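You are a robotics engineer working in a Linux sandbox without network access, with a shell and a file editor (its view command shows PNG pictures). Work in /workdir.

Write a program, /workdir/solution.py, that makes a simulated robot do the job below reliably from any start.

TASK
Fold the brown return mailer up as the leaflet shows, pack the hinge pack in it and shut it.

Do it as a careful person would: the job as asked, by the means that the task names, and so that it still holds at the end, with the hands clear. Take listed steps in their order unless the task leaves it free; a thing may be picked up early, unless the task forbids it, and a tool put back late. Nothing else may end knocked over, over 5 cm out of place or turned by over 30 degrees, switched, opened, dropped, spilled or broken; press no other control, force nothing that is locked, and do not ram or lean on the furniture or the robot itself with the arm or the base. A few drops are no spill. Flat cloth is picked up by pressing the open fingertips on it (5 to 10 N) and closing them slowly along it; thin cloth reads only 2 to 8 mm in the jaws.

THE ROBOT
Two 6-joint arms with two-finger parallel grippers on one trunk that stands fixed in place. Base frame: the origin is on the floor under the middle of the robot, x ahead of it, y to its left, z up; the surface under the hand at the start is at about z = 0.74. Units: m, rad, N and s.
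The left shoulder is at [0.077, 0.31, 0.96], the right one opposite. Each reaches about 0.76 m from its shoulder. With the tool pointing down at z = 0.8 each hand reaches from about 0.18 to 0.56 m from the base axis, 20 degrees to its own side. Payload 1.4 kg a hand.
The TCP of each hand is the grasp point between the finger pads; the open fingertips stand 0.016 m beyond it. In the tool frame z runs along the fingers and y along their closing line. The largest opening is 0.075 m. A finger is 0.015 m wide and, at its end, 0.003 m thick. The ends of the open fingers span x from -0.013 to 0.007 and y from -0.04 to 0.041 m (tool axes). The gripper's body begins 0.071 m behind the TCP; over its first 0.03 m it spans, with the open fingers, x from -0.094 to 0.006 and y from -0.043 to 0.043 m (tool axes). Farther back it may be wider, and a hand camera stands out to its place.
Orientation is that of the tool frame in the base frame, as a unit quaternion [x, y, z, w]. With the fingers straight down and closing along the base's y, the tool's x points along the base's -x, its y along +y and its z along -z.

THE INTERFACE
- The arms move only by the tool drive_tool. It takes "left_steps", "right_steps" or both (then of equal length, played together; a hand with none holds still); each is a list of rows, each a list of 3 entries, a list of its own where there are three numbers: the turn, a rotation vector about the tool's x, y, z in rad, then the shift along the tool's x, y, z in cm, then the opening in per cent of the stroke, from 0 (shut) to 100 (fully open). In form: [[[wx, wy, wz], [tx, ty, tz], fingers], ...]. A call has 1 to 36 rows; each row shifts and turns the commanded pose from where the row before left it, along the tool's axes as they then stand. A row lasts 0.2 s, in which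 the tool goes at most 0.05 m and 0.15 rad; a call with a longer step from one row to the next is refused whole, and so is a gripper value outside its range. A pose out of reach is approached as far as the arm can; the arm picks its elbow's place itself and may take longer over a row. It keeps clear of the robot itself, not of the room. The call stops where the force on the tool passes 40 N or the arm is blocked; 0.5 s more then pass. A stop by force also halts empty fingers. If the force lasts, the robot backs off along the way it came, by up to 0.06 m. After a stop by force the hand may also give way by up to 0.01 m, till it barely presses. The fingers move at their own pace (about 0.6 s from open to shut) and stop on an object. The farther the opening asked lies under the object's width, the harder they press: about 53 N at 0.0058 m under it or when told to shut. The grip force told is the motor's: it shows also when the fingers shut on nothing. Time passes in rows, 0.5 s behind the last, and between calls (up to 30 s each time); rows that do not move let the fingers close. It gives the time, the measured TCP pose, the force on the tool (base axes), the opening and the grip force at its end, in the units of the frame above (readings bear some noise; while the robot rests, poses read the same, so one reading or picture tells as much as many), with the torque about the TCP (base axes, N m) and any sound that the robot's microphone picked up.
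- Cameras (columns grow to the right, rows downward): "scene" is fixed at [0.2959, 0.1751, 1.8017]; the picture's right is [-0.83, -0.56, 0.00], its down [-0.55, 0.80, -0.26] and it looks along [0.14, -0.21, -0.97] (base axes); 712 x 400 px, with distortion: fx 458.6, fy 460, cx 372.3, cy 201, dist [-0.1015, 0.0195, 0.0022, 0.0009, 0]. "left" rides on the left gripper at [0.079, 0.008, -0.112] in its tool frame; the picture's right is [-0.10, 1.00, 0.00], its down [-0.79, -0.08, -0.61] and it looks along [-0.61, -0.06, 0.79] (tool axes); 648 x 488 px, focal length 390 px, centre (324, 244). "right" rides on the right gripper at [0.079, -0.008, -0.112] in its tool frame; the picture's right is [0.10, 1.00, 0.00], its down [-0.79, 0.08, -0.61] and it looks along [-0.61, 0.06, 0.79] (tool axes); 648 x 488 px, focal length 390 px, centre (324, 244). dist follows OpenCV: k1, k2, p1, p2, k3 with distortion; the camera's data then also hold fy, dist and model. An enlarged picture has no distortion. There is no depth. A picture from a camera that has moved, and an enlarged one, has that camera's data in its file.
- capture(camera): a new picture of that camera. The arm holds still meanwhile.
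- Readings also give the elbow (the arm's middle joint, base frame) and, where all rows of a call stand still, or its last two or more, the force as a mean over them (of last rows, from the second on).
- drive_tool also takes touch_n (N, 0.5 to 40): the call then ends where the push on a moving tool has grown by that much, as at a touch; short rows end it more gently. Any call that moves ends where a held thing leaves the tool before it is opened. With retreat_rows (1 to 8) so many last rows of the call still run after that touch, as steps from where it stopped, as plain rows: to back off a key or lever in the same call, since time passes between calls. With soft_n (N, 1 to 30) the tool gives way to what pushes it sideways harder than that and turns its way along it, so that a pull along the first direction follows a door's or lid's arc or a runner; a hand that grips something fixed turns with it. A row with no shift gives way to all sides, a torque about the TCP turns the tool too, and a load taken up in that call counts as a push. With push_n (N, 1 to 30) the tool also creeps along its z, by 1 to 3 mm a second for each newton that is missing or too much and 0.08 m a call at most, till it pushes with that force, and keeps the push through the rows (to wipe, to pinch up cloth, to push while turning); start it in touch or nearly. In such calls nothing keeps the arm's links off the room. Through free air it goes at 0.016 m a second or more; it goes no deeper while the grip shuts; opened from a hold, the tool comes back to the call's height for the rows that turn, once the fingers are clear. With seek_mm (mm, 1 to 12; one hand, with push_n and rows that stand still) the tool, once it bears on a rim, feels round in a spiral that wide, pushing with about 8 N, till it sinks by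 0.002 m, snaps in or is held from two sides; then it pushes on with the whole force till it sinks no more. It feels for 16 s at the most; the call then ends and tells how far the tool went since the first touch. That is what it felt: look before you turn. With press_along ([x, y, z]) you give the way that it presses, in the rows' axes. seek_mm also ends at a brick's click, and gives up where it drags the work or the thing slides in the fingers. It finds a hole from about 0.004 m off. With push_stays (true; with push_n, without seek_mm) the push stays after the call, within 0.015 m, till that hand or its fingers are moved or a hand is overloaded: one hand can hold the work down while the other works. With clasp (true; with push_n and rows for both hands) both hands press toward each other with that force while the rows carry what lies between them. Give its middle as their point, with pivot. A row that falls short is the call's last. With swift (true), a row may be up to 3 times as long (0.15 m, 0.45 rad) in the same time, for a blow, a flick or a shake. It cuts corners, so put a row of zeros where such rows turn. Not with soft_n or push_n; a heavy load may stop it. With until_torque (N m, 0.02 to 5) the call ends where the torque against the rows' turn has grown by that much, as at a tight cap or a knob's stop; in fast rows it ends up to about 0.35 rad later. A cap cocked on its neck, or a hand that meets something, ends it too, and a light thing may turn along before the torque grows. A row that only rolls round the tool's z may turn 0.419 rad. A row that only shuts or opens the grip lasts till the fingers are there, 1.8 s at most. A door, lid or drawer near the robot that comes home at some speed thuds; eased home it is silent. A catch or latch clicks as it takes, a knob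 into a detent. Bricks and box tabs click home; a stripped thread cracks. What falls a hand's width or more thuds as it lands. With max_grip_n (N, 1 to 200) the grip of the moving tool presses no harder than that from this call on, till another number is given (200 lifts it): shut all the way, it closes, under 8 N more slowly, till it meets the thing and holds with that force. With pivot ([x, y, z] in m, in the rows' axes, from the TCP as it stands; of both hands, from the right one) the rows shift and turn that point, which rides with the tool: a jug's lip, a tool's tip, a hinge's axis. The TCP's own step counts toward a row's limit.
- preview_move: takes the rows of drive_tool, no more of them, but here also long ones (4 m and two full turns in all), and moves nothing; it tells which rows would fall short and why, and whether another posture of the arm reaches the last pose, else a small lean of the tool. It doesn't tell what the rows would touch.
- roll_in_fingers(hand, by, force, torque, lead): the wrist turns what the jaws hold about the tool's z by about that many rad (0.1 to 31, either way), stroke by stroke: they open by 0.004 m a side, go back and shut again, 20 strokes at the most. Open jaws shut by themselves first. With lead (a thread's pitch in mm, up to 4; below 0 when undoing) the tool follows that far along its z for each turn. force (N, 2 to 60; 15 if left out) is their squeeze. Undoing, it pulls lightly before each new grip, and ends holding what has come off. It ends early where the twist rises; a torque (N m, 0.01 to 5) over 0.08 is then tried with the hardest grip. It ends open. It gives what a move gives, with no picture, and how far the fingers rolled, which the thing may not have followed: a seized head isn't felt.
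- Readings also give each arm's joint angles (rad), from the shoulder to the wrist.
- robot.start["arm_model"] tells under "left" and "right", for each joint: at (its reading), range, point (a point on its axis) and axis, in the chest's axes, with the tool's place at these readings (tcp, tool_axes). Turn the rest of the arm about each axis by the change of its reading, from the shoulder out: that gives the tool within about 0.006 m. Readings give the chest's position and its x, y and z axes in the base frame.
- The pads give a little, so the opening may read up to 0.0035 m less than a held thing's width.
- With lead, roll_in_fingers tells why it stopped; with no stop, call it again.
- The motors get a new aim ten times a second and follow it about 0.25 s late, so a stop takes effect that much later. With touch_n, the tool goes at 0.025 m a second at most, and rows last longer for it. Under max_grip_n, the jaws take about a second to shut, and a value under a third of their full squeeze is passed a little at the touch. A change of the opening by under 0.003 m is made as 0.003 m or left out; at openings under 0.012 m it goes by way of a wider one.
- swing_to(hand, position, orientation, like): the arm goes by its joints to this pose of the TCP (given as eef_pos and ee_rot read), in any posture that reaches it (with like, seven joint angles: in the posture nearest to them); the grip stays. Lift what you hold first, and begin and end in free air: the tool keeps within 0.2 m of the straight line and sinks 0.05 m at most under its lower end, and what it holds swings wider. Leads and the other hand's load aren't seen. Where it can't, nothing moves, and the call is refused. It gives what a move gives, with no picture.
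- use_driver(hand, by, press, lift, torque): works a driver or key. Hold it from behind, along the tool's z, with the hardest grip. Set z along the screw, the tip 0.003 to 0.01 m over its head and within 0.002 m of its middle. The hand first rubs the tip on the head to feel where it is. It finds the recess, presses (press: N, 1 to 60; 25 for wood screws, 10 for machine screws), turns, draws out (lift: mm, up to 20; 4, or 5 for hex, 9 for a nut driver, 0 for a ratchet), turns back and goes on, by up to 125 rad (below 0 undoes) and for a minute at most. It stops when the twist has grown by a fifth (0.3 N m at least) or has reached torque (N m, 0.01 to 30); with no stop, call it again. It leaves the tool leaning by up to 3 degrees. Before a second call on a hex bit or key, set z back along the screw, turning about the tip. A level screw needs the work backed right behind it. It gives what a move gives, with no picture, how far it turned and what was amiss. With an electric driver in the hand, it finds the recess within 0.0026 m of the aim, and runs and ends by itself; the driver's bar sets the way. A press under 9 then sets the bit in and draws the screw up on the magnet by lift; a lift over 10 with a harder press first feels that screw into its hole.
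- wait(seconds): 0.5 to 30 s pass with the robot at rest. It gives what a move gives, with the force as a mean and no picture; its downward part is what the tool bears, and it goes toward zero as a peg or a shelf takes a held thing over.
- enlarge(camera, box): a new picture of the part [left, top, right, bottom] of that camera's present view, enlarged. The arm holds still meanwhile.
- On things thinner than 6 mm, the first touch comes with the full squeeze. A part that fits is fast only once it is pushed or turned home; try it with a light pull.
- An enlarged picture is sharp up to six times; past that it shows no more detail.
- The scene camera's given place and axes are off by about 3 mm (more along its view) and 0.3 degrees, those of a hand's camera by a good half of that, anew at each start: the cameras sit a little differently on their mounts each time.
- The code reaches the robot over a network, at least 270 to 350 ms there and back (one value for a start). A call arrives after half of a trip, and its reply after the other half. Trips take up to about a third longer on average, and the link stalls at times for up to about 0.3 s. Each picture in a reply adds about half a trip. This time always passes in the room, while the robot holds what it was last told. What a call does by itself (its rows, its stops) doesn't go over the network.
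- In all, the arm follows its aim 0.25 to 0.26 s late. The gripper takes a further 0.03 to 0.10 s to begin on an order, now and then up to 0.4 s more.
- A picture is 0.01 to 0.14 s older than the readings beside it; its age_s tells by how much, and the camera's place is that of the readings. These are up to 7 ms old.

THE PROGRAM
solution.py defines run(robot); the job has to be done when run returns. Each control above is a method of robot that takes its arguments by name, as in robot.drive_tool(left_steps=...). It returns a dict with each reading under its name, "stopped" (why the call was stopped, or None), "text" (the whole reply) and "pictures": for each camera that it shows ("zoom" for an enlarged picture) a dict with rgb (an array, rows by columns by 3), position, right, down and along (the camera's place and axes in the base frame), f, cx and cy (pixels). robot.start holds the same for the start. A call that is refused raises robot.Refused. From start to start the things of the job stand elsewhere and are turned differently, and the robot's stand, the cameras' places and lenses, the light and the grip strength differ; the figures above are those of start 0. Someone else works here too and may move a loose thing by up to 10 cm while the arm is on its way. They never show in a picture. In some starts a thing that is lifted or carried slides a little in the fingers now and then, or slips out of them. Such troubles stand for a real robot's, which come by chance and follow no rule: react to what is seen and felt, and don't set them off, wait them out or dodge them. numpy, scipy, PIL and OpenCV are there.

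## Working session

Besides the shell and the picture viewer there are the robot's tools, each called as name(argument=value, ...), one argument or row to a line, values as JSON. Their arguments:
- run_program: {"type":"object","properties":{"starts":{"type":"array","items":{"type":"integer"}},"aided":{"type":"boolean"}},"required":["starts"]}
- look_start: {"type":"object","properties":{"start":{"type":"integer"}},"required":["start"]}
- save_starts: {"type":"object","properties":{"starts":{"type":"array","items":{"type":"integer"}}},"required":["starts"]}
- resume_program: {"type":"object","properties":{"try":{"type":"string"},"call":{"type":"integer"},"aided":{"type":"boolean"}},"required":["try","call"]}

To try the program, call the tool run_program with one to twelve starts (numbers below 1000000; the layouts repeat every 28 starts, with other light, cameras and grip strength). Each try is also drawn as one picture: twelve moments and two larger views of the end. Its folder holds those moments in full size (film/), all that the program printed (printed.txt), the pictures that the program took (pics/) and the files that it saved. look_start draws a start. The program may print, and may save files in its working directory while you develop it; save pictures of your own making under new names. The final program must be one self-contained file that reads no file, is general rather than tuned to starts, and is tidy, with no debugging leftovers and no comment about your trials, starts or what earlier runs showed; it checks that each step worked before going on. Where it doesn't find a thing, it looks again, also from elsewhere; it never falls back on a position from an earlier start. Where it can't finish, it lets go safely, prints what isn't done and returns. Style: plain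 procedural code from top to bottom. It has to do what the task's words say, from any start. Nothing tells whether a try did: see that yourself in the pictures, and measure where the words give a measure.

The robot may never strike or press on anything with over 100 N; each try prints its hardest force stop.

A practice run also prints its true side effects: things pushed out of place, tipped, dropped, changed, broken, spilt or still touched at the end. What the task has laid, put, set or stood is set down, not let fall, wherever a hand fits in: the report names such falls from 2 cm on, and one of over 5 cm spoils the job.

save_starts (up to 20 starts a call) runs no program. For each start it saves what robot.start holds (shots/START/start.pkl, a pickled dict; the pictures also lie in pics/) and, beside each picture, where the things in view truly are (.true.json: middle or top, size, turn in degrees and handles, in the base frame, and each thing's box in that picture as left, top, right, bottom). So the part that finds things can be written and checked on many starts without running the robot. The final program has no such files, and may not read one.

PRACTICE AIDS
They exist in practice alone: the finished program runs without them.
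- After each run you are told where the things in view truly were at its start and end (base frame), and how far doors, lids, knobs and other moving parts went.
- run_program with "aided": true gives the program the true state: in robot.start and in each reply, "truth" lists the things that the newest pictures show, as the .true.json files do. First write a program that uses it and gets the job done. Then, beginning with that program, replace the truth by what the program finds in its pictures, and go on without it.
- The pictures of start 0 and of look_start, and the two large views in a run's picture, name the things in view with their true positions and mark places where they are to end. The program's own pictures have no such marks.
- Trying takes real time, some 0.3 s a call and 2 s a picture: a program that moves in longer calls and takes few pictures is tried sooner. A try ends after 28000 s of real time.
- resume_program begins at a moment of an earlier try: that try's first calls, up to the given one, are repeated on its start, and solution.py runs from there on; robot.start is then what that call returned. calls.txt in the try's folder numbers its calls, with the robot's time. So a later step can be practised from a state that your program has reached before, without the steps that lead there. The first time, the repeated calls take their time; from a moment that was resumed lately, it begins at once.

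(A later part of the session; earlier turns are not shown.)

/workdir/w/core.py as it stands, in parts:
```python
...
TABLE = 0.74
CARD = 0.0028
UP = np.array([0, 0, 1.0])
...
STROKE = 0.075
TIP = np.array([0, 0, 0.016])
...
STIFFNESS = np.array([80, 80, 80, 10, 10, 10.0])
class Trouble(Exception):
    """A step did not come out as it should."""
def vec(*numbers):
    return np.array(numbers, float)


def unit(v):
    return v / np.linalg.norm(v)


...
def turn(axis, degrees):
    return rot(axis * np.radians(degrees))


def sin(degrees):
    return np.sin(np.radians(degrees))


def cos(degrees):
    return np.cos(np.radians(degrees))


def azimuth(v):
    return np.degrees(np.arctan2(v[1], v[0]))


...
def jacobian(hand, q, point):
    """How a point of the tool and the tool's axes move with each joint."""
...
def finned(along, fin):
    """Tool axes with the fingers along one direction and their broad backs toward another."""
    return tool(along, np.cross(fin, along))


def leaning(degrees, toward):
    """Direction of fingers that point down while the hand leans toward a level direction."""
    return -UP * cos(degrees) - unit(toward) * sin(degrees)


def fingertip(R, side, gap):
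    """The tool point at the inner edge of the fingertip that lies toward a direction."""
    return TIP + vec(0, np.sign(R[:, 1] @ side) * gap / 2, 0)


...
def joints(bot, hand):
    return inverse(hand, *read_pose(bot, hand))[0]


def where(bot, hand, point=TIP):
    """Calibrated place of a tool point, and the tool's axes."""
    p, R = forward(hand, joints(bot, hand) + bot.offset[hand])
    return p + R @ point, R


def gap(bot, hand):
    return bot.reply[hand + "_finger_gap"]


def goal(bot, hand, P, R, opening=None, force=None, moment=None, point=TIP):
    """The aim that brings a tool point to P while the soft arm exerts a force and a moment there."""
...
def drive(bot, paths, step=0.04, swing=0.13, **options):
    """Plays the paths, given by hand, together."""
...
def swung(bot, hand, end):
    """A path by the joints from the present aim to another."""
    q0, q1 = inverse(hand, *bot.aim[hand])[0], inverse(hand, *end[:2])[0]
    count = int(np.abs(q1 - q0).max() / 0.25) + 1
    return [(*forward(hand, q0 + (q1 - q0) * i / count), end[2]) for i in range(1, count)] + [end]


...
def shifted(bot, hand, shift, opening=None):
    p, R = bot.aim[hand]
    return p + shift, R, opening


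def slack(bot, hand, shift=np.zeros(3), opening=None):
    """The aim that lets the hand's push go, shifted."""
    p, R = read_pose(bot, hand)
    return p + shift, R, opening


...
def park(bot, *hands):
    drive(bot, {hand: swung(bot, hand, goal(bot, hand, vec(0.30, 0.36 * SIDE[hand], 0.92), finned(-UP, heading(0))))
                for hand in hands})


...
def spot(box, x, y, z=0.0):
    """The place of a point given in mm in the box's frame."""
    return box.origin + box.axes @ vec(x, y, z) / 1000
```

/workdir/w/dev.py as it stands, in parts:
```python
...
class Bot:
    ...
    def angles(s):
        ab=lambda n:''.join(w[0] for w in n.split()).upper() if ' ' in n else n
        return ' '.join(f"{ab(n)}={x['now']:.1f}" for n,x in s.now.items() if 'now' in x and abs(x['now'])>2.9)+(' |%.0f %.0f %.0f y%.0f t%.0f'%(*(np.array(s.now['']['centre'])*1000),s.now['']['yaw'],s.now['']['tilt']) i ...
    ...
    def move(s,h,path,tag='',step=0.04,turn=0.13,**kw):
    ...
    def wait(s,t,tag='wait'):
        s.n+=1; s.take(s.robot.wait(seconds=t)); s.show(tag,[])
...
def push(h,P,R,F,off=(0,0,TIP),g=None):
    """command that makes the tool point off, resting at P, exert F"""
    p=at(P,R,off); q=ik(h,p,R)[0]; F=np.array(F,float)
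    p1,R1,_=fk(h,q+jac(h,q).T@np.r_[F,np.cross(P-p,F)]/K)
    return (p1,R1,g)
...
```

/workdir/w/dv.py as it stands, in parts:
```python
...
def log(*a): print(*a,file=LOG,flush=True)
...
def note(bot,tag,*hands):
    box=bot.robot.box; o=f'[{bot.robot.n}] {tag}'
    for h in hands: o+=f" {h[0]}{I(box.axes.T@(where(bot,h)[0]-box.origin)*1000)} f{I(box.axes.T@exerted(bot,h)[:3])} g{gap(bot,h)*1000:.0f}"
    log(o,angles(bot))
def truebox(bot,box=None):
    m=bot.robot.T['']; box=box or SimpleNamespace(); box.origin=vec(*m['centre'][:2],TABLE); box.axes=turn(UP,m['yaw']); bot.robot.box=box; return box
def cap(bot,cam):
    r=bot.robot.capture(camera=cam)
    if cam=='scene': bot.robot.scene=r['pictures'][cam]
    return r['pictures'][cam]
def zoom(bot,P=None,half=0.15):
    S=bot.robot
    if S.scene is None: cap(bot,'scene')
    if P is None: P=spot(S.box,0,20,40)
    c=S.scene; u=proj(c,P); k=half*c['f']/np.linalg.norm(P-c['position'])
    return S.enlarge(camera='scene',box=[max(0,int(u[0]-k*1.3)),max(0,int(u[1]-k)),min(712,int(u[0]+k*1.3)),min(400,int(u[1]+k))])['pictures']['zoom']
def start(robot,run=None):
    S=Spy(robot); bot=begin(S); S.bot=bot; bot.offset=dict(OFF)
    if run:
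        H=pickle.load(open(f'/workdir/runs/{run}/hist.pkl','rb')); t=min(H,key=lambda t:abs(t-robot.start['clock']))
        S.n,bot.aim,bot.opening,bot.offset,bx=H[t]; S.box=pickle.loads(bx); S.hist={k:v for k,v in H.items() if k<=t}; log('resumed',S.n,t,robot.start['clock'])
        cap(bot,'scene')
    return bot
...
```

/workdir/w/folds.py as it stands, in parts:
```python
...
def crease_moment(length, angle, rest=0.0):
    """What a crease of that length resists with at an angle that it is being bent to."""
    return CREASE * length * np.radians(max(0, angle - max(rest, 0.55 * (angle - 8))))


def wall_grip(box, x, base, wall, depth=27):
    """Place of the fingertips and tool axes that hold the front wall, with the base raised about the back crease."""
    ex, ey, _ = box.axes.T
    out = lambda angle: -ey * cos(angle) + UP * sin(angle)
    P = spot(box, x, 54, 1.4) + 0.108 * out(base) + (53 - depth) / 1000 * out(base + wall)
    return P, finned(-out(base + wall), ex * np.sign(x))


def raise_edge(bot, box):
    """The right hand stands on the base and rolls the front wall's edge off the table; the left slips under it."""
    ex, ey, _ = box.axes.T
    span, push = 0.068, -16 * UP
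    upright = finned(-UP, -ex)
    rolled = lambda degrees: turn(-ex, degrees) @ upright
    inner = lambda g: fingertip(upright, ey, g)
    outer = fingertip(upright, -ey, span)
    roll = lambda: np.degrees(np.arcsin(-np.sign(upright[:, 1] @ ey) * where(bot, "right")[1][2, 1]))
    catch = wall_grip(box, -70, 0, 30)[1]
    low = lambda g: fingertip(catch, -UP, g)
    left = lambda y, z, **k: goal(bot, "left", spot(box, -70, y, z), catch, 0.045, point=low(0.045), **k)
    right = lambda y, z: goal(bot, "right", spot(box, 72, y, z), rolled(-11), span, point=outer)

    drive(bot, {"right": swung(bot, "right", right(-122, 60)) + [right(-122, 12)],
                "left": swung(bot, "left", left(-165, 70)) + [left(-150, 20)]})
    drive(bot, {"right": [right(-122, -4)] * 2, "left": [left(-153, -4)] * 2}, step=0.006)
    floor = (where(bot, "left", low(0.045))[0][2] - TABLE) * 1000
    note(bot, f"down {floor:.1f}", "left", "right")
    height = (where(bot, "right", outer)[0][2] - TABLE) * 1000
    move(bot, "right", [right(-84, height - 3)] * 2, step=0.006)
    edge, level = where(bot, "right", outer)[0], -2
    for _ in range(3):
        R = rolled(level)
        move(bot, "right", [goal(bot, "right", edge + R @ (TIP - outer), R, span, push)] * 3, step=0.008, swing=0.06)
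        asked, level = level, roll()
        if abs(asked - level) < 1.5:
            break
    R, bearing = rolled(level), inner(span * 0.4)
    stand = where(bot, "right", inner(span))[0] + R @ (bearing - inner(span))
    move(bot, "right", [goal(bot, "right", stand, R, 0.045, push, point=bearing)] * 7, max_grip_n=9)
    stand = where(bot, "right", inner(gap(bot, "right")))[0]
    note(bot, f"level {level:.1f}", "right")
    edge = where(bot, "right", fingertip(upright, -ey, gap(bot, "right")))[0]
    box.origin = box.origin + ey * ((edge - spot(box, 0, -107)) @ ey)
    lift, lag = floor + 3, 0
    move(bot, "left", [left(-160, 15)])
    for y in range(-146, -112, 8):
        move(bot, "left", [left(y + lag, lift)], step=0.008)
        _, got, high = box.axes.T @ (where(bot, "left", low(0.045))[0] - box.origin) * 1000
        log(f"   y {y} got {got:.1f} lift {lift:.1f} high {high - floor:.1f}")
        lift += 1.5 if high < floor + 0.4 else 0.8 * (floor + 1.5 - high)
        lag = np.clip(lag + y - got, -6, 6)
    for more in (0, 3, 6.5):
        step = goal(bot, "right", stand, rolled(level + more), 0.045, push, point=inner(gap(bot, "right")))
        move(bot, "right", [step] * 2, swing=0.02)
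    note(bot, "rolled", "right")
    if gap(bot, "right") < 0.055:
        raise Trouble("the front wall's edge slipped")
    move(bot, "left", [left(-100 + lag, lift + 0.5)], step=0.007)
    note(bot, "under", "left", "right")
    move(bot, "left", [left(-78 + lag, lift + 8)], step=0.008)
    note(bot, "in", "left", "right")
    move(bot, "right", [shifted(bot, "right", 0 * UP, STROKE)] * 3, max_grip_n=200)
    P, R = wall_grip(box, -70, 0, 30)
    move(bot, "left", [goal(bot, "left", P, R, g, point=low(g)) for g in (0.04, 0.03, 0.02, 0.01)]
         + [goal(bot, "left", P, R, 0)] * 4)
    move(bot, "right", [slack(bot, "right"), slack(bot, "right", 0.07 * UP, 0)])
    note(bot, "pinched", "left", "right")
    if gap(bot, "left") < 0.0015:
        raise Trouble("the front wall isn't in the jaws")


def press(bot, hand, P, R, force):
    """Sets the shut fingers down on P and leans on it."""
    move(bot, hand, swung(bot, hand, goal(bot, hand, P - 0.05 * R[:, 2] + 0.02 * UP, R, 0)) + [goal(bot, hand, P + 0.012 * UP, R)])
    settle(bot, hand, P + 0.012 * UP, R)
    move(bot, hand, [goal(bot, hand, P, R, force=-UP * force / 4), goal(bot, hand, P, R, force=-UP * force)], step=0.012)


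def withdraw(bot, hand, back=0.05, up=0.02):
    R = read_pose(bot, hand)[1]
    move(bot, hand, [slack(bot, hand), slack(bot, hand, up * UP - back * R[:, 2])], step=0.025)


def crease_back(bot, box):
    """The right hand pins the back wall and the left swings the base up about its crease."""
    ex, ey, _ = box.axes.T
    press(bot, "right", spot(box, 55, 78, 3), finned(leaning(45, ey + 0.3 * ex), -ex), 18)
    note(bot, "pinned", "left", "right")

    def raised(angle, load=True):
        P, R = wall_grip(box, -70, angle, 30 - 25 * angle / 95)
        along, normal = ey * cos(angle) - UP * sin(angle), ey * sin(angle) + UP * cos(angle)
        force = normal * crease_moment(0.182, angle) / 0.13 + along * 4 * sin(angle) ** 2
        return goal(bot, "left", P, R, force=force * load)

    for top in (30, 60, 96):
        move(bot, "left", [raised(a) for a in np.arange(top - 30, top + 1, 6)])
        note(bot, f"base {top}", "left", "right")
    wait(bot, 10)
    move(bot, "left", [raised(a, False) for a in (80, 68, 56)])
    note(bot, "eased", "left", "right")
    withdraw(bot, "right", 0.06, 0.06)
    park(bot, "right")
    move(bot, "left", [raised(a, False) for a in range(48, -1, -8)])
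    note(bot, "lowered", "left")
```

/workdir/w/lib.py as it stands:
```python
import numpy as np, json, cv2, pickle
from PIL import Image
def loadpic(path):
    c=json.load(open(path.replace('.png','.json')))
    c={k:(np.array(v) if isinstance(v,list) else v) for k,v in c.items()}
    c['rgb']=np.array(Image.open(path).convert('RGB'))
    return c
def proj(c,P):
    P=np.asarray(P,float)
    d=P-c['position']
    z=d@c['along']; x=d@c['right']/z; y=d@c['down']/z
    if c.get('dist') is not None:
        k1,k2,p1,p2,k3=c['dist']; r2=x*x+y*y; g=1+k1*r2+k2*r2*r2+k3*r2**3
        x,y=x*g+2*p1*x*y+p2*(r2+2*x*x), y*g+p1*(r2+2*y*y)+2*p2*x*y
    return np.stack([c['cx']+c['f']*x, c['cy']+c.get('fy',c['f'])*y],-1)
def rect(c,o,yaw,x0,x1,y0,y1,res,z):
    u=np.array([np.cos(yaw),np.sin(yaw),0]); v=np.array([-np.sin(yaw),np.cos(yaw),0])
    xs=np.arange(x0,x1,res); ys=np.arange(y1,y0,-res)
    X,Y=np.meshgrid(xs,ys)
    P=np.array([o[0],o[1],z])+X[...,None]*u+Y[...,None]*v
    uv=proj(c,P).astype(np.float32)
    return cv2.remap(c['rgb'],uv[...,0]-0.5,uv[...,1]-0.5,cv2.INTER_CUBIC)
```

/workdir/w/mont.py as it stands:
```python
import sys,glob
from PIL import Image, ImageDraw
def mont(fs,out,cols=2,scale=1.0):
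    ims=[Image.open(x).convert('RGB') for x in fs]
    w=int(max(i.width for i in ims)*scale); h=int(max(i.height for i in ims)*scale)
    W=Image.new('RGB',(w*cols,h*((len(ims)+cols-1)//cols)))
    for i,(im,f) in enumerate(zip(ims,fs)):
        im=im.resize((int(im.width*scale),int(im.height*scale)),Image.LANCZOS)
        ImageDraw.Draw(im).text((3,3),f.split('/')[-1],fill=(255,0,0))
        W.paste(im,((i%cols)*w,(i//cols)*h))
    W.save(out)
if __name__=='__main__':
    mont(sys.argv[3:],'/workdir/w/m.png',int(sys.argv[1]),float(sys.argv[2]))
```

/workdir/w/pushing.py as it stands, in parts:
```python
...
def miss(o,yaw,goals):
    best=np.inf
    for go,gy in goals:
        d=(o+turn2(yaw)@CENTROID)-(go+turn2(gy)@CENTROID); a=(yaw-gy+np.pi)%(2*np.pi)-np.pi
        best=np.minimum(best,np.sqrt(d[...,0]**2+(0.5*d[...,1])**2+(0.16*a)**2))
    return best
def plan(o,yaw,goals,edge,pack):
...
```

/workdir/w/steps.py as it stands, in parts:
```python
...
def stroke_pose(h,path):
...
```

```bash
cd /workdir/w; python3 - <<'E'
s=open('folds.py').read()
a=s.index('def wall_grip'); b=s.index('def raise_edge')
s=s[:a]+'''GRIP_X = 72


def wall_grip(box, x, base, wall, depth=30):
    """Place of the fingertips and tool axes that hold the front wall, with the base raised about the back crease."""
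    ex, ey, _ = box.axes.T
    out = lambda angle: -ey * cos(angle) + UP * sin(angle)
    P = spot(box, x, 54, 1.4) + 0.108 * out(base) + (53 - depth) / 1000 * out(base + wall)
    return P, finned(-out(base + wall), -ex)


'''+s[b:]
s=s.replace('box, -70','box, GRIP_X').replace('spot(box, 72, y, z)','spot(box, -45, y, z)')
a=s.index('    move(bot, "left", [left(-78 + lag'); b=s.index('    move(bot, "right", [slack(bot, "right"), slack')
s=s[:a]+'''    move(bot, "right", [shifted(bot, "right", 0 * UP, STROKE)] * 2, max_grip_n=200)

    def beneath(angle, depth, opening, load=0.0):
        P, R = wall_grip(box, GRIP_X, 0, angle, depth)
        R = wall_grip(box, GRIP_X, 0, max(30, angle - 5))[1]
        normal = ey * sin(angle) + UP * cos(angle)
        return goal(bot, "left", P - normal * CARD / 2, R, opening, normal * load, point=low(opening))

    move(bot, "left", [left(-96 + lag, lift + 5)] + [beneath(a, 14, 0.045, a / 9) for a in (15, 25, 35, 45, 52, 52, 52, 52)], step=0.008)
    note(bot, "up", "left", "right")
    move(bot, "left", [beneath(a, d, 0.045) for a, d in ((38, 14), (22, 14), (20, 30), (24, 32))], step=0.008)
    note(bot, "in", "left", "right")
    move(bot, "left", [beneath(28, 31, g) for g in (0.04, 0.03, 0.02, 0.01, 0, 0, 0, 0)])
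'''+s[b:]
s=s.replace('spot(box, 55, 78, 3), finned(leaning(45, ey + 0.3 * ex), -ex), 18','spot(box, 20, 76, 3), finned(leaning(45, ey), -ex), 18')
s=s.replace('30 - 25 * angle / 95','28 - 28 * angle / 95')
s+='''

def carry(bot, box, hand, origin, yaw, lift=0.008):
    """Takes the held box to another place on the table."""
    p, R = bot.aim[hand]
    swing = (yaw - azimuth(box.axes[:, 0]) + 180) % 360 - 180
    path = []
    for part, height in [(0, lift)] + [(t, lift) for t in np.linspace(0, 1, 6)[1:]] + [(1, 0)]:
        Q = turn(UP, swing * part)
        path.append((box.origin + (origin - box.origin) * part + Q @ (p - box.origin) + UP * height, Q @ R, None))
    move(bot, hand, path, step=0.025, swing=0.1)
    box.origin, box.axes = origin, turn(UP, yaw)


def sweep(bot, hand, angles, pose, need, hold=0):
    """Pushes a panel round; pose(angle) gives the fingertips' place, the tool's axes and the way of the push."""
    extra = 0.0
    for angle in angles:
        P, R, way = pose(angle)
        move(bot, hand, [goal(bot, hand, P, R, force=way * max(0, need(angle) + extra))], step=0.012, swing=0.1)
        reach = jacobian(hand, joints(bot, hand), TIP)[:3].T @ way
        lag = (P - where(bot, hand)[0]) @ way
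        extra = np.clip(extra + 0.6 * lag / (reach @ (reach / STIFFNESS) + 0.001), -6, 8)
        note(bot, f"{angle} lag {lag * 1000:.1f} x{extra:.1f}", hand)
    if hold:
        wait(bot, hold)


def overbend_back(bot, box):
    ex, ey, _ = box.axes.T
    P, R = wall_grip(box, GRIP_X, 0, 42)
    hinge = spot(box, GRIP_X, -54, 1.4)
    move(bot, "left", [goal(bot, "left", hinge, R, force=-8 * UP + 3 * ey, moment=-0.2 * ex, point=TIP + R.T @ (hinge - P))], step=0.01)
    note(bot, "held", "left")

    def pose(angle):
        way = -ey * sin(angle) + UP * cos(angle)
        P = spot(box, 10, 54, 1.4) + 0.04 * (ey * cos(angle) + UP * sin(angle)) - 0.004 * way
        lean = np.interp(angle, (55, 90, 150), (65, 52, 22))
        return P, finned(leaning(lean, ey + 0.3 * ex), -ex), way

    P, R, _ = pose(45)
    away = unit(ey + 0.3 * ex)
    move(bot, "right", swung(bot, "right", goal(bot, "right", P + 0.16 * away + 0.03 * UP, R, 0))
         + [goal(bot, "right", P + d * away, R) for d in (0.12, 0.02)])
    note(bot, "behind", "right")
    sweep(bot, "right", (55, 70, 85, 100, 115, 130, 140, 150, 150), pose, lambda a: crease_moment(0.182, a, 52) / 0.04, 10)
    note(bot, "held", "left", "right")
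    move(bot, "right", [goal(bot, "right", *pose(a)[:2]) for a in (130, 110, 90, 75)], step=0.015)
    withdraw(bot, "right", 0.06, 0)
    park(bot, "right")
    note(bot, "free", "left")
'''
open('folds.py','w').write(s)
E
cat >> dv.py <<'E'
def push_to(bot,box,x,y,yaw0):
    import pushing as PU, steps
    for k in range(8):
        truebox(bot,box); o=box.origin[:2]; yaw=np.radians(azimuth(box.axes[:,0])); goals=[(vec(x,y),np.radians(yaw0))]
        if PU.miss(o,yaw,goals)<0.012: break
        h,path,n,o1,y1=PU.plan(o,yaw,goals,0.2,vec(*bot.robot.T['hinge pack']['centre'][:2]))
        R,depth=steps.stroke_pose(h,path)
        P=lambda p,z:goal(bot,h,vec(p[0],p[1],TABLE+z),R,0); d=unit(path[-1]-path[-2])*0.004
        move(bot,h,swung(bot,h,P(path[0],0.05))+[P(path[0],0.01)])
        move(bot,h,[P(p,-depth) for p in path[:-1]]+[P(path[-1]+d,-depth)]*2+[P(path[-1]-d,0.01),P(path[-1]-d,0.06)],step=0.015); park(bot,h); note(bot,'pushed')
    truebox(bot,box)
E
cat > ../solution.py <<'E'
import sys; sys.path.insert(0,'/workdir/w')
from folds import *; import dv
def run(robot):
  bot=dv.start(robot,'034_start24')
  try:
    box=truebox(bot); dv.push_to(bot,box,0.385,-0.13,180); raise_edge(bot,box); cap(bot,'left'); truebox(bot,box)
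    carry(bot,box,'left',vec(0.39,-0.01,TABLE),165); note(bot,'carried','left'); cap(bot,'scene'); truebox(bot,box); crease_back(bot,box); zoom(bot); truebox(bot,box); overbend_back(bot,box); zoom(bot)
  except Trouble as e: log('TROUBLE',e); note(bot,'end','left','right'); zoom(bot)
E
```

```text
(no output)
```

resume_program(
  try="034_start24",
  call=8,
  aided=true,
)

```text
start 24: the program ran to its end; ended at 89 s after 28 calls; force stops 0; side effects: none; picture: runs/037_start24/film.png
truly, at the start (base frame, m): brown return mailer middle [0.449, -0.07, 0.741], turned 175.0 degrees; hinge pack middle [0.574, 0.25, 0.753], turned -89.0 degrees; brown return mailer inside top [0.448, -0.074, 0.743], turned 175.0 degrees; brown return mailer right back ear middle [0.328, -0.138, 0.741], turned to 0.0 degrees (shut 90.0, open 0.0); brown return mailer right lid wing middle [0.333, -0.221, 0.741], turned to 0.0 degrees (shut 90.0, open 0.0); brown return mailer right wall top middle [0.3, -0.056, 0.741], turned to 0.0 degrees (shut 90.0, open 0.0); brown return mailer right outer wall middle [0.329, -0.059, 0.741], turned to -0.0 degrees (shut 90.0, open 0.0); brown return mailer right inner wall middle [0.27, -0.053, 0.741], turned to 0.0 degrees (shut 90.0, open 0.0); brown return mailer back wall middle [0.441, -0.151, 0.741], turned to -0.0 degrees (shut 90.0, open 0.0); brown return mailer lid middle [0.434, -0.229, 0.741], turned to -0.0 degrees (shut 90.0, open 0.0); brown return mailer right front ear middle [0.343, 0.019, 0.741], turned to -0.0 degrees (shut 90.0, open 0.0); brown return mailer tuck flap middle [0.427, -0.304, 0.741], turned to -0.0 degrees (shut 90.0, open 0.0); brown return mailer front wall middle [0.456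, 0.01, 0.741], turned to 0.0 degrees (shut 90.0, open 0.0); brown return mailer left lid wing middle [0.534, -0.24, 0.741], turned to 0.0 degrees (shut 90.0, open 0.0); brown return mailer left back ear middle [0.554, -0.16, 0.741], turned to 0.0 degrees (shut 90.0, open 0.0); brown return mailer left outer wall middle [0.568, -0.082, 0.741], turned to -0.0 degrees (shut 90.0, open 0.0)
truly, at the end (base frame, m): brown return mailer middle [0.388, -0.147, 0.742], turned -180.0 degrees; hinge pack middle [0.574, 0.25, 0.753], turned -89.0 degrees; brown return mailer inside top [0.388, -0.151, 0.743], turned -180.0 degrees; brown return mailer right front ear middle [0.274, -0.068, 0.742], turned to 0.1 degrees (shut 90.0, open 0.0); brown return mailer front wall middle [0.388, -0.067, 0.742], turned to 0.8 degrees (shut 90.0, open 0.0); brown return mailer right outer wall middle [0.268, -0.148, 0.742], turned to 0.1 degrees (shut 90.0, open 0.0); brown return mailer left front ear middle [0.501, -0.068, 0.742], turned to 0.2 degrees (shut 90.0, open 0.0); brown return mailer right wall top middle [0.238, -0.148, 0.742], turned to 0.0 degrees (shut 90.0, open 0.0); brown return mailer left outer wall middle [0.508, -0.147, 0.742], turned to 0.1 degrees (shut 90.0, open 0.0); brown return mailer right inner wall middle [0.209, -0.148, 0.742], turned to 0.0 degrees (shut 90.0, open 0.0); brown return mailer left wall top middle [0.538, -0.147, 0.742], turned to 0.0 degrees (shut 90.0, open 0.0); brown return mailer right back ear middle [0.275, -0.227, 0.742], turned to 0.0 degrees (shut 90.0, open 0.0); brown return mailer left inner wall middle [0.567, -0.147, 0.742], turned to 0.0 degrees (shut 90.0, open 0.0); brown return mailer back wall middle [0.388, -0.228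, 0.742], turned to -0.0 degrees (shut 90.0, open 0.0); brown return mailer left back ear middle [0.502, -0.226, 0.742], turned to 0.2 degrees (shut 90.0, open 0.0); brown return mailer right lid wing middle [0.287, -0.308, 0.742], turned to 0.0 degrees (shut 90.0, open 0.0)
truly, parts that move: brown return mailer right back ear turns from 90 (shut) to 0 (open) degrees: 0 at the start, 0 to 0 on the way, 0 at the end; brown return mailer right lid wing turns from 90 (shut) to 0 (open) degrees: 0 at the start, 0 to 0 on the way, 0 at the end; brown return mailer right wall top turns from 90 (shut) to 0 (open) degrees: 0 at the start, 0 to 0 on the way, 0 at the end; brown return mailer right outer wall turns from 90 (shut) to 0 (open) degrees: -0 at the start, -0 to 0.2 on the way, 0.1 at the end; brown return mailer right inner wall turns from 90 (shut) to 0 (open) degrees: 0 at the start, 0 to 0 on the way, 0 at the end; brown return mailer back wall turns from 90 (shut) to 0 (open) degrees: -0 at the start, -0 to -0 on the way, -0 at the end; brown return mailer lid turns from 90 (shut) to 0 (open) degrees: -0 at the start, -0 to -0 on the way, -0 at the end; brown return mailer right front ear turns from 90 (shut) to 0 (open) degrees: -0 at the start, -0 to 0.1 on the way, 0.1 at the end
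```

```bash
cd /workdir; w/L
```

```text
resumed 8 25.7 25.7
[12] pushed  |390 -121 742 y175 t0
[15] pushed  |386 -131 742 y178 t0
[17] down 1.2 l(72 -140 21) f(-2 -0 -3) g45 r(-44 -90 7) f(-6 -4 -1) g68  |386 -131 742 y178 t0
[20] level -2.6 r(-47 -62 -1) f(5 3 -16) g64  |385 -143 741 y177 t0
   y -146 got -146.3 lift 4.2 high 4.7
   y -138 got -138.9 lift 1.6 high 2.6
   y -130 got -129.9 lift 0.7 high 1.2
   y -122 got -121.4 lift 1.0 high 2.3
   y -114 got -114.0 lift 0.3 high 1.5
[29] rolled r(-47 -75 2) f(5 4 -16) g64 F=7 |385 -143 741 y177 t0
[30] under l(70 -94 22) f(-3 6 -3) g45 r(-47 -70 2) f(2 -0 -16) g45  |386 -144 741 y178 t0
[32] up l(72 -49 67) f(-6 8 2) g45 r(-47 -81 4) f(3 2 -16) g74  |388 -148 741 y-180 t0
[33] in l(71 -64 31) f(1 2 -2) g45 r(-47 -81 4) f(4 2 -16) g74  |388 -148 741 y-180 t0
[35] pinched l(71 -72 13) f(-1 -1 -2) g0 r(-47 -81 72) f(-3 -2 1) g0  |388 -147 742 y-180 t0
TROUBLE the front wall isn't in the jaws
[35] end l(71 -72 13) f(-1 -1 -2) g0 r(-47 -81 72) f(-3 -2 1) g0  |388 -147 742 y-180 t0
```

```bash
cd /workdir; cat > solution.py <<'E'
import sys; sys.path.insert(0,'/workdir/w')
from folds import *; import dv
def run(robot):
  bot=dv.start(robot,'037_start24'); box=bot.robot.box; ey=box.axes[:,1]
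  for i in range(5):
    note(bot,str(bot.robot.T['front wall']['now']),'left','right')
    if i in (0,2): bot.robot.enlarge(camera='left',box=[150,60,550,360])
    move(bot,'left',[shifted(bot,'left',ey*0.0035)])
E
```

```text
(no output)
```

resume_program(
  try="037_start24",
  call=28,
  aided=true,
)

```text
start 24: the program ran to its end; ended at 79 s after 8 calls; force stops 0; side effects: mailer is still touched; mailer front is still touched; picture: runs/038_start24/film.png
truly, at the start (base frame, m): brown return mailer middle [0.449, -0.07, 0.741], turned 175.0 degrees; hinge pack middle [0.574, 0.25, 0.753], turned -89.0 degrees; brown return mailer inside top [0.448, -0.074, 0.743], turned 175.0 degrees; brown return mailer right back ear middle [0.328, -0.138, 0.741], turned to 0.0 degrees (shut 90.0, open 0.0); brown return mailer right lid wing middle [0.333, -0.221, 0.741], turned to 0.0 degrees (shut 90.0, open 0.0); brown return mailer right wall top middle [0.3, -0.056, 0.741], turned to 0.0 degrees (shut 90.0, open 0.0); brown return mailer right outer wall middle [0.329, -0.059, 0.741], turned to -0.0 degrees (shut 90.0, open 0.0); brown return mailer right inner wall middle [0.27, -0.053, 0.741], turned to 0.0 degrees (shut 90.0, open 0.0); brown return mailer back wall middle [0.441, -0.151, 0.741], turned to -0.0 degrees (shut 90.0, open 0.0); brown return mailer lid middle [0.434, -0.229, 0.741], turned to -0.0 degrees (shut 90.0, open 0.0); brown return mailer right front ear middle [0.343, 0.019, 0.741], turned to -0.0 degrees (shut 90.0, open 0.0); brown return mailer tuck flap middle [0.427, -0.304, 0.741], turned to -0.0 degrees (shut 90.0, open 0.0); brown return mailer front wall middle [0.456, 0.01, 0.741], turned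 to 0.0 degrees (shut 90.0, open 0.0); brown return mailer left lid wing middle [0.534, -0.24, 0.741], turned to 0.0 degrees (shut 90.0, open 0.0); brown return mailer left back ear middle [0.554, -0.16, 0.741], turned to 0.0 degrees (shut 90.0, open 0.0); brown return mailer left outer wall middle [0.568, -0.082, 0.741], turned to -0.0 degrees (shut 90.0, open 0.0)
truly, at the end (base frame, m): brown return mailer middle [0.386, -0.145, 0.741], turned 178.0 degrees; hinge pack middle [0.574, 0.25, 0.753], turned -89.0 degrees; brown return mailer inside top [0.386, -0.149, 0.743], turned 178.0 degrees; brown return mailer front wall middle [0.389, -0.065, 0.743], turned to 3.1 degrees (shut 90.0, open 0.0); brown return mailer right front ear middle [0.276, -0.062, 0.743], turned to 0.1 degrees (shut 90.0, open 0.0); brown return mailer left front ear middle [0.502, -0.07, 0.743], turned to 0.2 degrees (shut 90.0, open 0.0); brown return mailer left outer wall middle [0.506, -0.149, 0.742], turned to 0.1 degrees (shut 90.0, open 0.0); brown return mailer right outer wall middle [0.266, -0.141, 0.742], turned to 0.0 degrees (shut 90.0, open 0.0); brown return mailer left wall top middle [0.536, -0.15, 0.742], turned to 0.0 degrees (shut 90.0, open 0.0); brown return mailer right wall top middle [0.236, -0.14, 0.742], turned to 0.0 degrees (shut 90.0, open 0.0); brown return mailer left inner wall middle [0.565, -0.151, 0.742], turned to 0.0 degrees (shut 90.0, open 0.0); brown return mailer right inner wall middle [0.207, -0.138, 0.742], turned to 0.0 degrees (shut 90.0, open 0.0); brown return mailer back wall middle [0.383, -0.225, 0.742], turned to -0.0 degrees (shut 90.0, open 0.0); brown return mailer left back ear middle [0.497, -0.228, 0.742], turned to 0.2 degrees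 (shut 90.0, open 0.0); brown return mailer right back ear middle [0.27, -0.22, 0.742], turned to 0.0 degrees (shut 90.0, open 0.0); brown return mailer lid middle [0.381, -0.304, 0.742], turned to -0.0 degrees (shut 90.0, open 0.0)
truly, parts that move: brown return mailer right back ear turns from 90 (shut) to 0 (open) degrees: 0 at the start, 0 to 0 on the way, 0 at the end; brown return mailer right lid wing turns from 90 (shut) to 0 (open) degrees: 0 at the start, 0 to 0 on the way, 0 at the end; brown return mailer right wall top turns from 90 (shut) to 0 (open) degrees: 0 at the start, 0 to 0 on the way, 0 at the end; brown return mailer right outer wall turns from 90 (shut) to 0 (open) degrees: -0 at the start, -0 to -0 on the way, 0 at the end; brown return mailer right inner wall turns from 90 (shut) to 0 (open) degrees: 0 at the start, 0 to 0 on the way, 0 at the end; brown return mailer back wall turns from 90 (shut) to 0 (open) degrees: -0 at the start, -0 to -0 on the way, -0 at the end; brown return mailer lid turns from 90 (shut) to 0 (open) degrees: -0 at the start, -0 to -0 on the way, -0 at the end; brown return mailer right front ear turns from 90 (shut) to 0 (open) degrees: -0 at the start, -0 to 0.1 on the way, 0.1 at the end
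```

```bash
cd /workdir; w/L; sed -n '1,3p;20,24p' runs/037_start24/calls.txt; d=$(ls -d runs/* | tail -1); python3 w/mont.py 2 0.8 $d/pics/*zoom*.png
```

```text
resumed 28 72.5 72.5
[29] 2.9 l(73 -103 22) f(-3 2 -2) g45 r(-47 -76 0) f(10 7 -16) g64  |385 -143 741 y177 t0
[31] 2.9 l(72 -100 22) f(-2 2 -2) g45 r(-47 -76 0) f(10 7 -16) g64  |385 -143 741 y177 t0
[32] 2.9 l(73 -96 23) f(-3 3 -3) g45 r(-47 -76 0) f(10 7 -16) g64  |385 -143 741 y177 t0
[34] 2.9 l(73 -95 22) f(-3 4 -3) g45 r(-47 -76 0) f(12 8 -16) g64  |386 -144 741 y177 t0
[35] 3.0 l(72 -95 22) f(-3 6 -4) g45 r(-47 -75 0) f(12 8 -16) g64 F=3 |386 -144 741 y177 t0
1 1.9 s drive_tool
2 2.2 s capture
3 7.3 s drive_tool
20 62.7 s drive_tool
21 63.7 s drive_tool
22 65.1 s drive_tool
23 66.3 s drive_tool
24 67.6 s drive_tool
```

View /workdir/w/m.png

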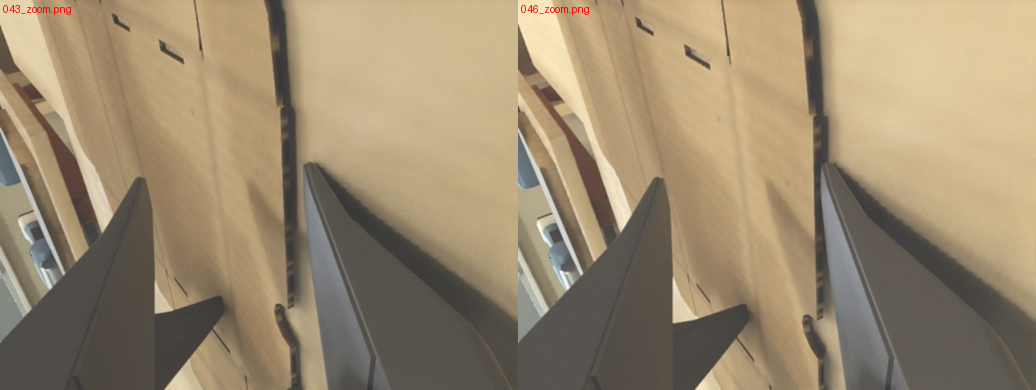

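```bash
cd /workdir; cat > solution.py <<'E'
import sys; sys.path.insert(0,'/workdir/w')
from folds import *; import dv
def trial(bot,box,top,sq,span,N):
    ex, ey, _ = box.axes.T; push=-N*UP; F=lambda:bot.robot.T['front wall']['now']
    upright = finned(-UP, -ex); rolled = lambda degrees: turn(-ex, degrees) @ upright
    inner = lambda g: fingertip(upright, ey, g); outer = fingertip(upright, -ey, span)
    roll = lambda: np.degrees(np.arcsin(-np.sign(upright[:, 1] @ ey) * where(bot, "right")[1][2, 1]))
    right = lambda y, z: goal(bot, "right", spot(box, -45, y, z), rolled(-11), span, point=outer)
    move(bot,'right',swung(bot, "right", right(-120, 40)) + [right(-120, 12)],max_grip_n=200)
    move(bot,'right',[right(-120, -4)] * 2, step=0.006)
    height = (where(bot, "right", outer)[0][2] - TABLE) * 1000
    move(bot, "right", [right(-93, height - 3)] * 2, step=0.006)
    edge, level = where(bot, "right", outer)[0], -2
    for _ in range(3):
        R = rolled(level)
        move(bot, "right", [goal(bot, "right", edge + R @ (TIP - outer), R, span, push)] * 3, step=0.008, swing=0.06)
        asked, level = level, roll()
        if abs(asked - level) < 1.5: break
    R, bearing = rolled(level), inner(span * 0.4)
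    stand = where(bot, "right", inner(span))[0] + R @ (bearing - inner(span))
    move(bot, "right", [goal(bot, "right", stand, R, 0.04, push, point=bearing)] * 7, max_grip_n=sq)
    stand = where(bot, "right", inner(gap(bot, "right")))[0]; o=f'top {top} sq {sq} span {span} N {N} lev {level:.1f}:'
    for more in top:
        move(bot, "right", [goal(bot, "right", stand, rolled(level + more), 0.04, push, point=inner(gap(bot, "right")))] * 2, swing=0.02)
        o+=f' [{roll()-level:.1f} F{F():.1f} g{gap(bot,"right")*1000:.1f}]'
        if gap(bot,'right')<span-0.015: break
    else:
      for i in range(3): wait(bot,1.5); o+=f' w{F():.1f}'
    log(o,dv.angles(bot))
    move(bot,'right',[slack(bot,'right',opening=STROKE)]*2+[slack(bot,'right',0.04*UP)],max_grip_n=200)
def run(robot):
  bot=dv.start(robot,'037_start24'); box=bot.robot.box
  for a in (((0,3,6.5),9,0.068,16),((0,3,6.5,9,12,15),14,0.068,24),((0,3,6.5,9,12,15),5,0.068,12),((0,3,6.5,9,12,15),9,0.074,16),((0,3,6.5,9,12,15),9,0.062,16),((0,12),9,0.068,16),((0,9),14,0.068,24),((0,3,6.5,9,12,15),9,0.068,24)):
    truebox(bot,box)
    try: trial(bot,box,*a)
    except Trouble as e: log('T',e)
E
```

```text
(no output)
```

resume_program(
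  try="037_start24",
  call=15,
  aided=true,
)

```text
start 24: the program ran to its end; ended at 260 s after 107 calls; force stops 0; side effects: none; picture: runs/039_start24/film.png
truly, at the start (base frame, m): brown return mailer middle [0.449, -0.07, 0.741], turned 175.0 degrees; hinge pack middle [0.574, 0.25, 0.753], turned -89.0 degrees; brown return mailer inside top [0.448, -0.074, 0.743], turned 175.0 degrees; brown return mailer right back ear middle [0.328, -0.138, 0.741], turned to 0.0 degrees (shut 90.0, open 0.0); brown return mailer right lid wing middle [0.333, -0.221, 0.741], turned to 0.0 degrees (shut 90.0, open 0.0); brown return mailer right wall top middle [0.3, -0.056, 0.741], turned to 0.0 degrees (shut 90.0, open 0.0); brown return mailer right outer wall middle [0.329, -0.059, 0.741], turned to -0.0 degrees (shut 90.0, open 0.0); brown return mailer right inner wall middle [0.27, -0.053, 0.741], turned to 0.0 degrees (shut 90.0, open 0.0); brown return mailer back wall middle [0.441, -0.151, 0.741], turned to -0.0 degrees (shut 90.0, open 0.0); brown return mailer lid middle [0.434, -0.229, 0.741], turned to -0.0 degrees (shut 90.0, open 0.0); brown return mailer right front ear middle [0.343, 0.019, 0.741], turned to -0.0 degrees (shut 90.0, open 0.0); brown return mailer tuck flap middle [0.427, -0.304, 0.741], turned to -0.0 degrees (shut 90.0, open 0.0); brown return mailer front wall middle [0.456, 0.01, 0.741], turned to 0.0 degrees (shut 90.0, open 0.0); brown return mailer left lid wing middle [0.534, -0.24, 0.741], turned to 0.0 degrees (shut 90.0, open 0.0); brown return mailer left back ear middle [0.554, -0.16, 0.741], turned to 0.0 degrees (shut 90.0, open 0.0); brown return mailer left outer wall middle [0.568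, -0.082, 0.741], turned to -0.0 degrees (shut 90.0, open 0.0)
truly, at the end (base frame, m): brown return mailer middle [0.382, -0.159, 0.742], turned 176.0 degrees; hinge pack middle [0.574, 0.25, 0.753], turned -89.0 degrees; brown return mailer inside top [0.381, -0.163, 0.743], turned 176.0 degrees; brown return mailer front wall middle [0.388, -0.079, 0.746], turned to 9.6 degrees (shut 90.0, open 0.0); brown return mailer left front ear middle [0.501, -0.089, 0.746], turned to 0.1 degrees (shut 90.0, open 0.0); brown return mailer left outer wall middle [0.501, -0.168, 0.742], turned to 0.4 degrees (shut 90.0, open 0.0); brown return mailer left wall top middle [0.531, -0.17, 0.742], turned to 0.0 degrees (shut 90.0, open 0.0); brown return mailer right front ear middle [0.275, -0.071, 0.746], turned to 0.0 degrees (shut 90.0, open 0.0); brown return mailer left inner wall middle [0.56, -0.173, 0.742], turned to -0.0 degrees (shut 90.0, open 0.0); brown return mailer back wall middle [0.375, -0.239, 0.742], turned to -0.0 degrees (shut 90.0, open 0.0); brown return mailer left back ear middle [0.488, -0.247, 0.742], turned to 0.2 degrees (shut 90.0, open 0.0); brown return mailer right outer wall middle [0.262, -0.15, 0.742], turned to 0.1 degrees (shut 90.0, open 0.0); brown return mailer right wall top middle [0.232, -0.147, 0.742], turned to 0.0 degrees (shut 90.0, open 0.0); brown return mailer right back ear middle [0.262, -0.229, 0.742], turned to 0.0 degrees (shut 90.0, open 0.0); brown return mailer right inner wall middle [0.203, -0.145, 0.742], turned to -0.0 degrees (shut 90.0, open 0.0); brown return mailer lid middle [0.369, -0.318, 0.742], turned to 0.0 degrees (shut 90.0, open 0.0)
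truly, parts that move: brown return mailer right back ear turns from 90 (shut) to 0 (open) degrees: 0 at the start, 0 to 0 on the way, 0 at the end; brown return mailer right lid wing turns from 90 (shut) to 0 (open) degrees: 0 at the start, 0 to 0 on the way, 0 at the end; brown return mailer right wall top turns from 90 (shut) to 0 (open) degrees: 0 at the start, 0 to 0 on the way, 0 at the end; brown return mailer right outer wall turns from 90 (shut) to 0 (open) degrees: -0 at the start, -0 to 0.1 on the way, 0.1 at the end; brown return mailer right inner wall turns from 90 (shut) to 0 (open) degrees: 0 at the start, 0 to 0 on the way, -0 at the end; brown return mailer back wall turns from 90 (shut) to 0 (open) degrees: -0 at the start, -0 to 0.1 on the way, -0 at the end; brown return mailer lid turns from 90 (shut) to 0 (open) degrees: -0 at the start, -0 to -0 on the way, 0 at the end; brown return mailer right front ear turns from 90 (shut) to 0 (open) degrees: -0 at the start, -0 to 0.1 on the way, 0 at the end
```

```bash
cd /workdir; w/L
```

```text
resumed 15 49.7 49.7
top (0, 3, 6.5) sq 9 span 0.068 N 16 lev -2.6: [0.2 F0.0 g66.4] [2.6 F3.1 g66.4] [5.6 F7.0 g66.2] w7.0 w7.0 w7.0 F=7 |386 -132 741 y178 t0
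top (0, 3, 6.5, 9, 12, 15) sq 14 span 0.068 N 24 lev -2.8: [0.5 F0.1 g67.0] [2.5 F2.8 g66.8] [5.5 F6.7 g66.6] [7.9 F10.0 g66.4] [11.0 F13.8 g66.1] [13.7 F17.6 g65.7] w17.6 w17.6 w17.6 F=18 |385 -137 741 y178 t0
top (0, 3, 6.5, 9, 12, 15) sq 5 span 0.068 N 12 lev -2.6: [0.3 F4.6 g64.1] [2.4 F7.3 g64.1] [5.7 F11.4 g63.9] [8.1 F11.1 g63.7] [11.4 F15.0 g63.5] [14.1 F5.0 g47.0] F=5 |385 -137 741 y178 t0
top (0, 3, 6.5, 9, 12, 15) sq 9 span 0.074 N 16 lev -2.3: [0.5 F5.1 g73.4] [2.6 F8.2 g73.3] [5.9 F13.2 g73.1] [7.7 F15.8 g72.7] [11.1 F20.3 g69.8] [14.0 F24.2 g69.5] w24.3 w24.2 w24.2 F=24 |385 -140 741 y177 t0
top (0, 3, 6.5, 9, 12, 15) sq 9 span 0.062 N 16 lev -2.6: [0.3 F9.0 g58.3] [2.7 F11.7 g58.1] [5.9 F15.3 g58.0] [8.6 F17.9 g55.1] [11.4 F20.9 g54.9] [15.0 F16.6 g50.0] w16.5 w16.5 w16.5 F=16 |384 -147 741 y177 t0
top (0, 12) sq 9 span 0.068 N 16 lev -2.4: [0.1 F9.6 g65.9] [11.4 F22.9 g60.1] w22.9 w22.9 w22.9 F=23 |384 -149 741 y177 t0
top (0, 9) sq 14 span 0.068 N 24 lev -2.5: [0.2 F8.8 g67.1] [8.4 F20.1 g66.4] w20.1 w20.1 w20.1 F=20 |383 -153 741 y176 t0
top (0, 3, 6.5, 9, 12, 15) sq 9 span 0.068 N 24 lev -2.9: [0.4 F9.6 g65.5] [2.5 F12.3 g65.3] [5.8 F16.7 g65.0] [8.3 F19.9 g64.8] [11.3 F24.0 g64.4] [14.3 F26.0 g61.0] w26.0 w26.0 w26.0 F=26 |382 -158 741 y176 t0
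```

```bash
cd /workdir/w; python3 - <<'E'
s=open('folds.py').read()
a=s.index('def raise_edge'); b=s.index('def press')
s=s[:a]+'''def raise_edge(bot, box):
    """The right hand stands on the base and rolls the front wall's edge off the table; the left slips under it."""
    ex, ey, _ = box.axes.T
    span, push = 0.069, -24 * UP
    upright = finned(-UP, -ex)
    rolled = lambda degrees: turn(-ex, degrees) @ upright
    inner = lambda g: fingertip(upright, ey, g)
    outer = fingertip(upright, -ey, span)
    roll = lambda: np.degrees(np.arcsin(-np.sign(upright[:, 1] @ ey) * where(bot, "right")[1][2, 1]))
    catch = wall_grip(box, GRIP_X, 0, 28)[1]
    low = lambda g: fingertip(catch, -UP, g)
    left = lambda y, z: goal(bot, "left", spot(box, GRIP_X, y, z), catch, 0.045, point=low(0.045))
    right = lambda y, z: goal(bot, "right", spot(box, -45, y, z), rolled(-11), span, point=outer)

    drive(bot, {"right": swung(bot, "right", right(-120, 50)) + [right(-120, 12)],
                "left": swung(bot, "left", left(-165, 70)) + [left(-150, 14)]}, max_grip_n=200)
    move(bot, "right", [right(-120, -4)] * 2, step=0.006)
    height = (where(bot, "right", outer)[0][2] - TABLE) * 1000
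    move(bot, "right", [right(-91, height - 3)] * 2, step=0.006)
    edge, level = where(bot, "right", outer)[0], -2
    for _ in range(3):
        R = rolled(level)
        move(bot, "right", [goal(bot, "right", edge + R @ (TIP - outer), R, span, push)] * 3, step=0.008, swing=0.06)
        asked, level = level, roll()
        if abs(asked - level) < 1.5:
            break
    R, bearing = rolled(level), inner(span * 0.4)
    stand = where(bot, "right", inner(span))[0] + R @ (bearing - inner(span))
    move(bot, "right", [goal(bot, "right", stand, R, 0.04, push, point=bearing)] * 7, max_grip_n=14)
    bite = gap(bot, "right")
    stand = where(bot, "right", inner(bite))[0]
    edge = where(bot, "right", fingertip(upright, -ey, bite))[0]
    box.origin = box.origin + ey * ((edge - spot(box, 0, -107)) @ ey)
    move(bot, "right", [goal(bot, "right", stand, rolled(level + more), 0.04, push, point=inner(bite))
                        for more in (0, 0, 0, 4, 4, 8, 8, 11, 11, 14, 14)], swing=0.02)
    note(bot, f"rolled, bite {bite:.4f}", "right")
    if gap(bot, "right") < max(0.05, bite - 0.006):
        raise Trouble("the front wall's edge slipped")
    move(bot, "left", [left(-125, 6)], step=0.01)
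    rise = 6.5 - (where(bot, "left", low(0.045))[0][2] - TABLE) * 1000 + 6
    move(bot, "left", [left(-93, rise)], step=0.01)
    note(bot, f"under {rise:.1f}", "left", "right")
    move(bot, "right", [goal(bot, "right", stand, rolled(level + 14), STROKE, push * 0.6, point=inner(STROKE))] * 2, max_grip_n=200)

    def beneath(angle, depth, opening, load=0.0):
        P, R = wall_grip(box, GRIP_X, 0, angle, depth)
        R = wall_grip(box, GRIP_X, 0, max(28, angle - 5))[1]
        normal = ey * sin(angle) + UP * cos(angle)
        return goal(bot, "left", P - normal * CARD / 2, R, opening, normal * load, point=low(opening))

    move(bot, "left", [beneath(a, 14, 0.045, a / 9) for a in (18, 26, 35, 45, 52, 52, 52, 52)], step=0.008)
    note(bot, "up", "left", "right")
    move(bot, "left", [beneath(a, d, 0.045) for a, d in ((38, 14), (22, 14), (18, 30), (24, 32))], step=0.008)
    note(bot, "in", "left", "right")
    move(bot, "left", [beneath(28, 31, g) for g in (0.04, 0.03, 0.02, 0.01, 0, 0, 0, 0)])
    move(bot, "right", [slack(bot, "right"), slack(bot, "right", 0.08 * UP, 0)])
    park(bot, "right")
    note(bot, "pinched", "left")
    if gap(bot, "left") < 0.0015:
        raise Trouble("the front wall isn't in the jaws")


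'''+s[b:]
open('folds.py','w').write(s)
E
cat > ../solution.py <<'E'
import sys; sys.path.insert(0,'/workdir/w')
from folds import *; import dv
def run(robot):
  bot=dv.start(robot,'037_start24')
  try:
    box=truebox(bot); raise_edge(bot,box); cap(bot,'left'); truebox(bot,box)
    carry(bot,box,'left',vec(0.39,-0.01,TABLE),165); note(bot,'carried','left'); cap(bot,'scene'); truebox(bot,box); crease_back(bot,box); zoom(bot); truebox(bot,box); overbend_back(bot,box); zoom(bot)
  except Trouble as e: log('TROUBLE',e); note(bot,'end','left','right'); zoom(bot)
E
```

```text
(no output)
```

resume_program(
  try="037_start24",
  call=15,
  aided=true,
)

```text
start 24: the program ran to its end; ended at 69 s after 8 calls; force stops 0; side effects: mailer is still touched; picture: runs/040_start24/film.png
truly, at the start (base frame, m): brown return mailer middle [0.449, -0.07, 0.741], turned 175.0 degrees; hinge pack middle [0.574, 0.25, 0.753], turned -89.0 degrees; brown return mailer inside top [0.448, -0.074, 0.743], turned 175.0 degrees; brown return mailer right back ear middle [0.328, -0.138, 0.741], turned to 0.0 degrees (shut 90.0, open 0.0); brown return mailer right lid wing middle [0.333, -0.221, 0.741], turned to 0.0 degrees (shut 90.0, open 0.0); brown return mailer right wall top middle [0.3, -0.056, 0.741], turned to 0.0 degrees (shut 90.0, open 0.0); brown return mailer right outer wall middle [0.329, -0.059, 0.741], turned to -0.0 degrees (shut 90.0, open 0.0); brown return mailer right inner wall middle [0.27, -0.053, 0.741], turned to 0.0 degrees (shut 90.0, open 0.0); brown return mailer back wall middle [0.441, -0.151, 0.741], turned to -0.0 degrees (shut 90.0, open 0.0); brown return mailer lid middle [0.434, -0.229, 0.741], turned to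 -0.0 degrees (shut 90.0, open 0.0); brown return mailer right front ear middle [0.343, 0.019, 0.741], turned to -0.0 degrees (shut 90.0, open 0.0); brown return mailer tuck flap middle [0.427, -0.304, 0.741], turned to -0.0 degrees (shut 90.0, open 0.0); brown return mailer front wall middle [0.456, 0.01, 0.741], turned to 0.0 degrees (shut 90.0, open 0.0); brown return mailer left lid wing middle [0.534, -0.24, 0.741], turned to 0.0 degrees (shut 90.0, open 0.0); brown return mailer left back ear middle [0.554, -0.16, 0.741], turned to 0.0 degrees (shut 90.0, open 0.0); brown return mailer left outer wall middle [0.568, -0.082, 0.741], turned to -0.0 degrees (shut 90.0, open 0.0)
truly, at the end (base frame, m): brown return mailer middle [0.386, -0.134, 0.741], turned 178.0 degrees; hinge pack middle [0.574, 0.25, 0.753], turned -89.0 degrees; brown return mailer inside top [0.386, -0.138, 0.743], turned 178.0 degrees; brown return mailer front wall middle [0.389, -0.054, 0.742], turned to 0.2 degrees (shut 90.0, open 0.0); brown return mailer left front ear middle [0.502, -0.058, 0.742], turned to 0.1 degrees (shut 90.0, open 0.0); brown return mailer left outer wall middle [0.506, -0.138, 0.741], turned to 0.0 degrees (shut 90.0, open 0.0); brown return mailer right front ear middle [0.275, -0.051, 0.742], turned to 0.1 degrees (shut 90.0, open 0.0); brown return mailer left wall top middle [0.536, -0.139, 0.742], turned to 0.0 degrees (shut 90.0, open 0.0); brown return mailer back wall middle [0.384, -0.215, 0.742], turned to 0.0 degrees (shut 90.0, open 0.0); brown return mailer left inner wall middle [0.565, -0.139, 0.742], turned to 0.0 degrees (shut 90.0, open 0.0); brown return mailer left back ear middle [0.497, -0.217, 0.742], turned to 0.1 degrees (shut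 90.0, open 0.0); brown return mailer right outer wall middle [0.266, -0.13, 0.742], turned to 0.1 degrees (shut 90.0, open 0.0); brown return mailer right wall top middle [0.236, -0.129, 0.742], turned to 0.0 degrees (shut 90.0, open 0.0); brown return mailer right inner wall middle [0.207, -0.128, 0.742], turned to 0.0 degrees (shut 90.0, open 0.0); brown return mailer right back ear middle [0.27, -0.21, 0.742], turned to 0.0 degrees (shut 90.0, open 0.0); brown return mailer lid middle [0.381, -0.293, 0.742], turned to -0.0 degrees (shut 90.0, open 0.0)
truly, parts that move: brown return mailer right back ear turns from 90 (shut) to 0 (open) degrees: 0 at the start, 0 to 0 on the way, 0 at the end; brown return mailer right lid wing turns from 90 (shut) to 0 (open) degrees: 0 at the start, 0 to 0 on the way, 0 at the end; brown return mailer right wall top turns from 90 (shut) to 0 (open) degrees: 0 at the start, 0 to 0 on the way, 0 at the end; brown return mailer right outer wall turns from 90 (shut) to 0 (open) degrees: -0 at the start, -0 to 0.1 on the way, 0.1 at the end; brown return mailer right inner wall turns from 90 (shut) to 0 (open) degrees: 0 at the start, 0 to 0 on the way, 0 at the end; brown return mailer back wall turns from 90 (shut) to 0 (open) degrees: -0 at the start, -0 to -0 on the way, 0 at the end; brown return mailer lid turns from 90 (shut) to 0 (open) degrees: -0 at the start, -0 to -0 on the way, -0 at the end; brown return mailer right front ear turns from 90 (shut) to 0 (open) degrees: -0 at the start, -0 to 0.1 on the way, 0.1 at the end
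```

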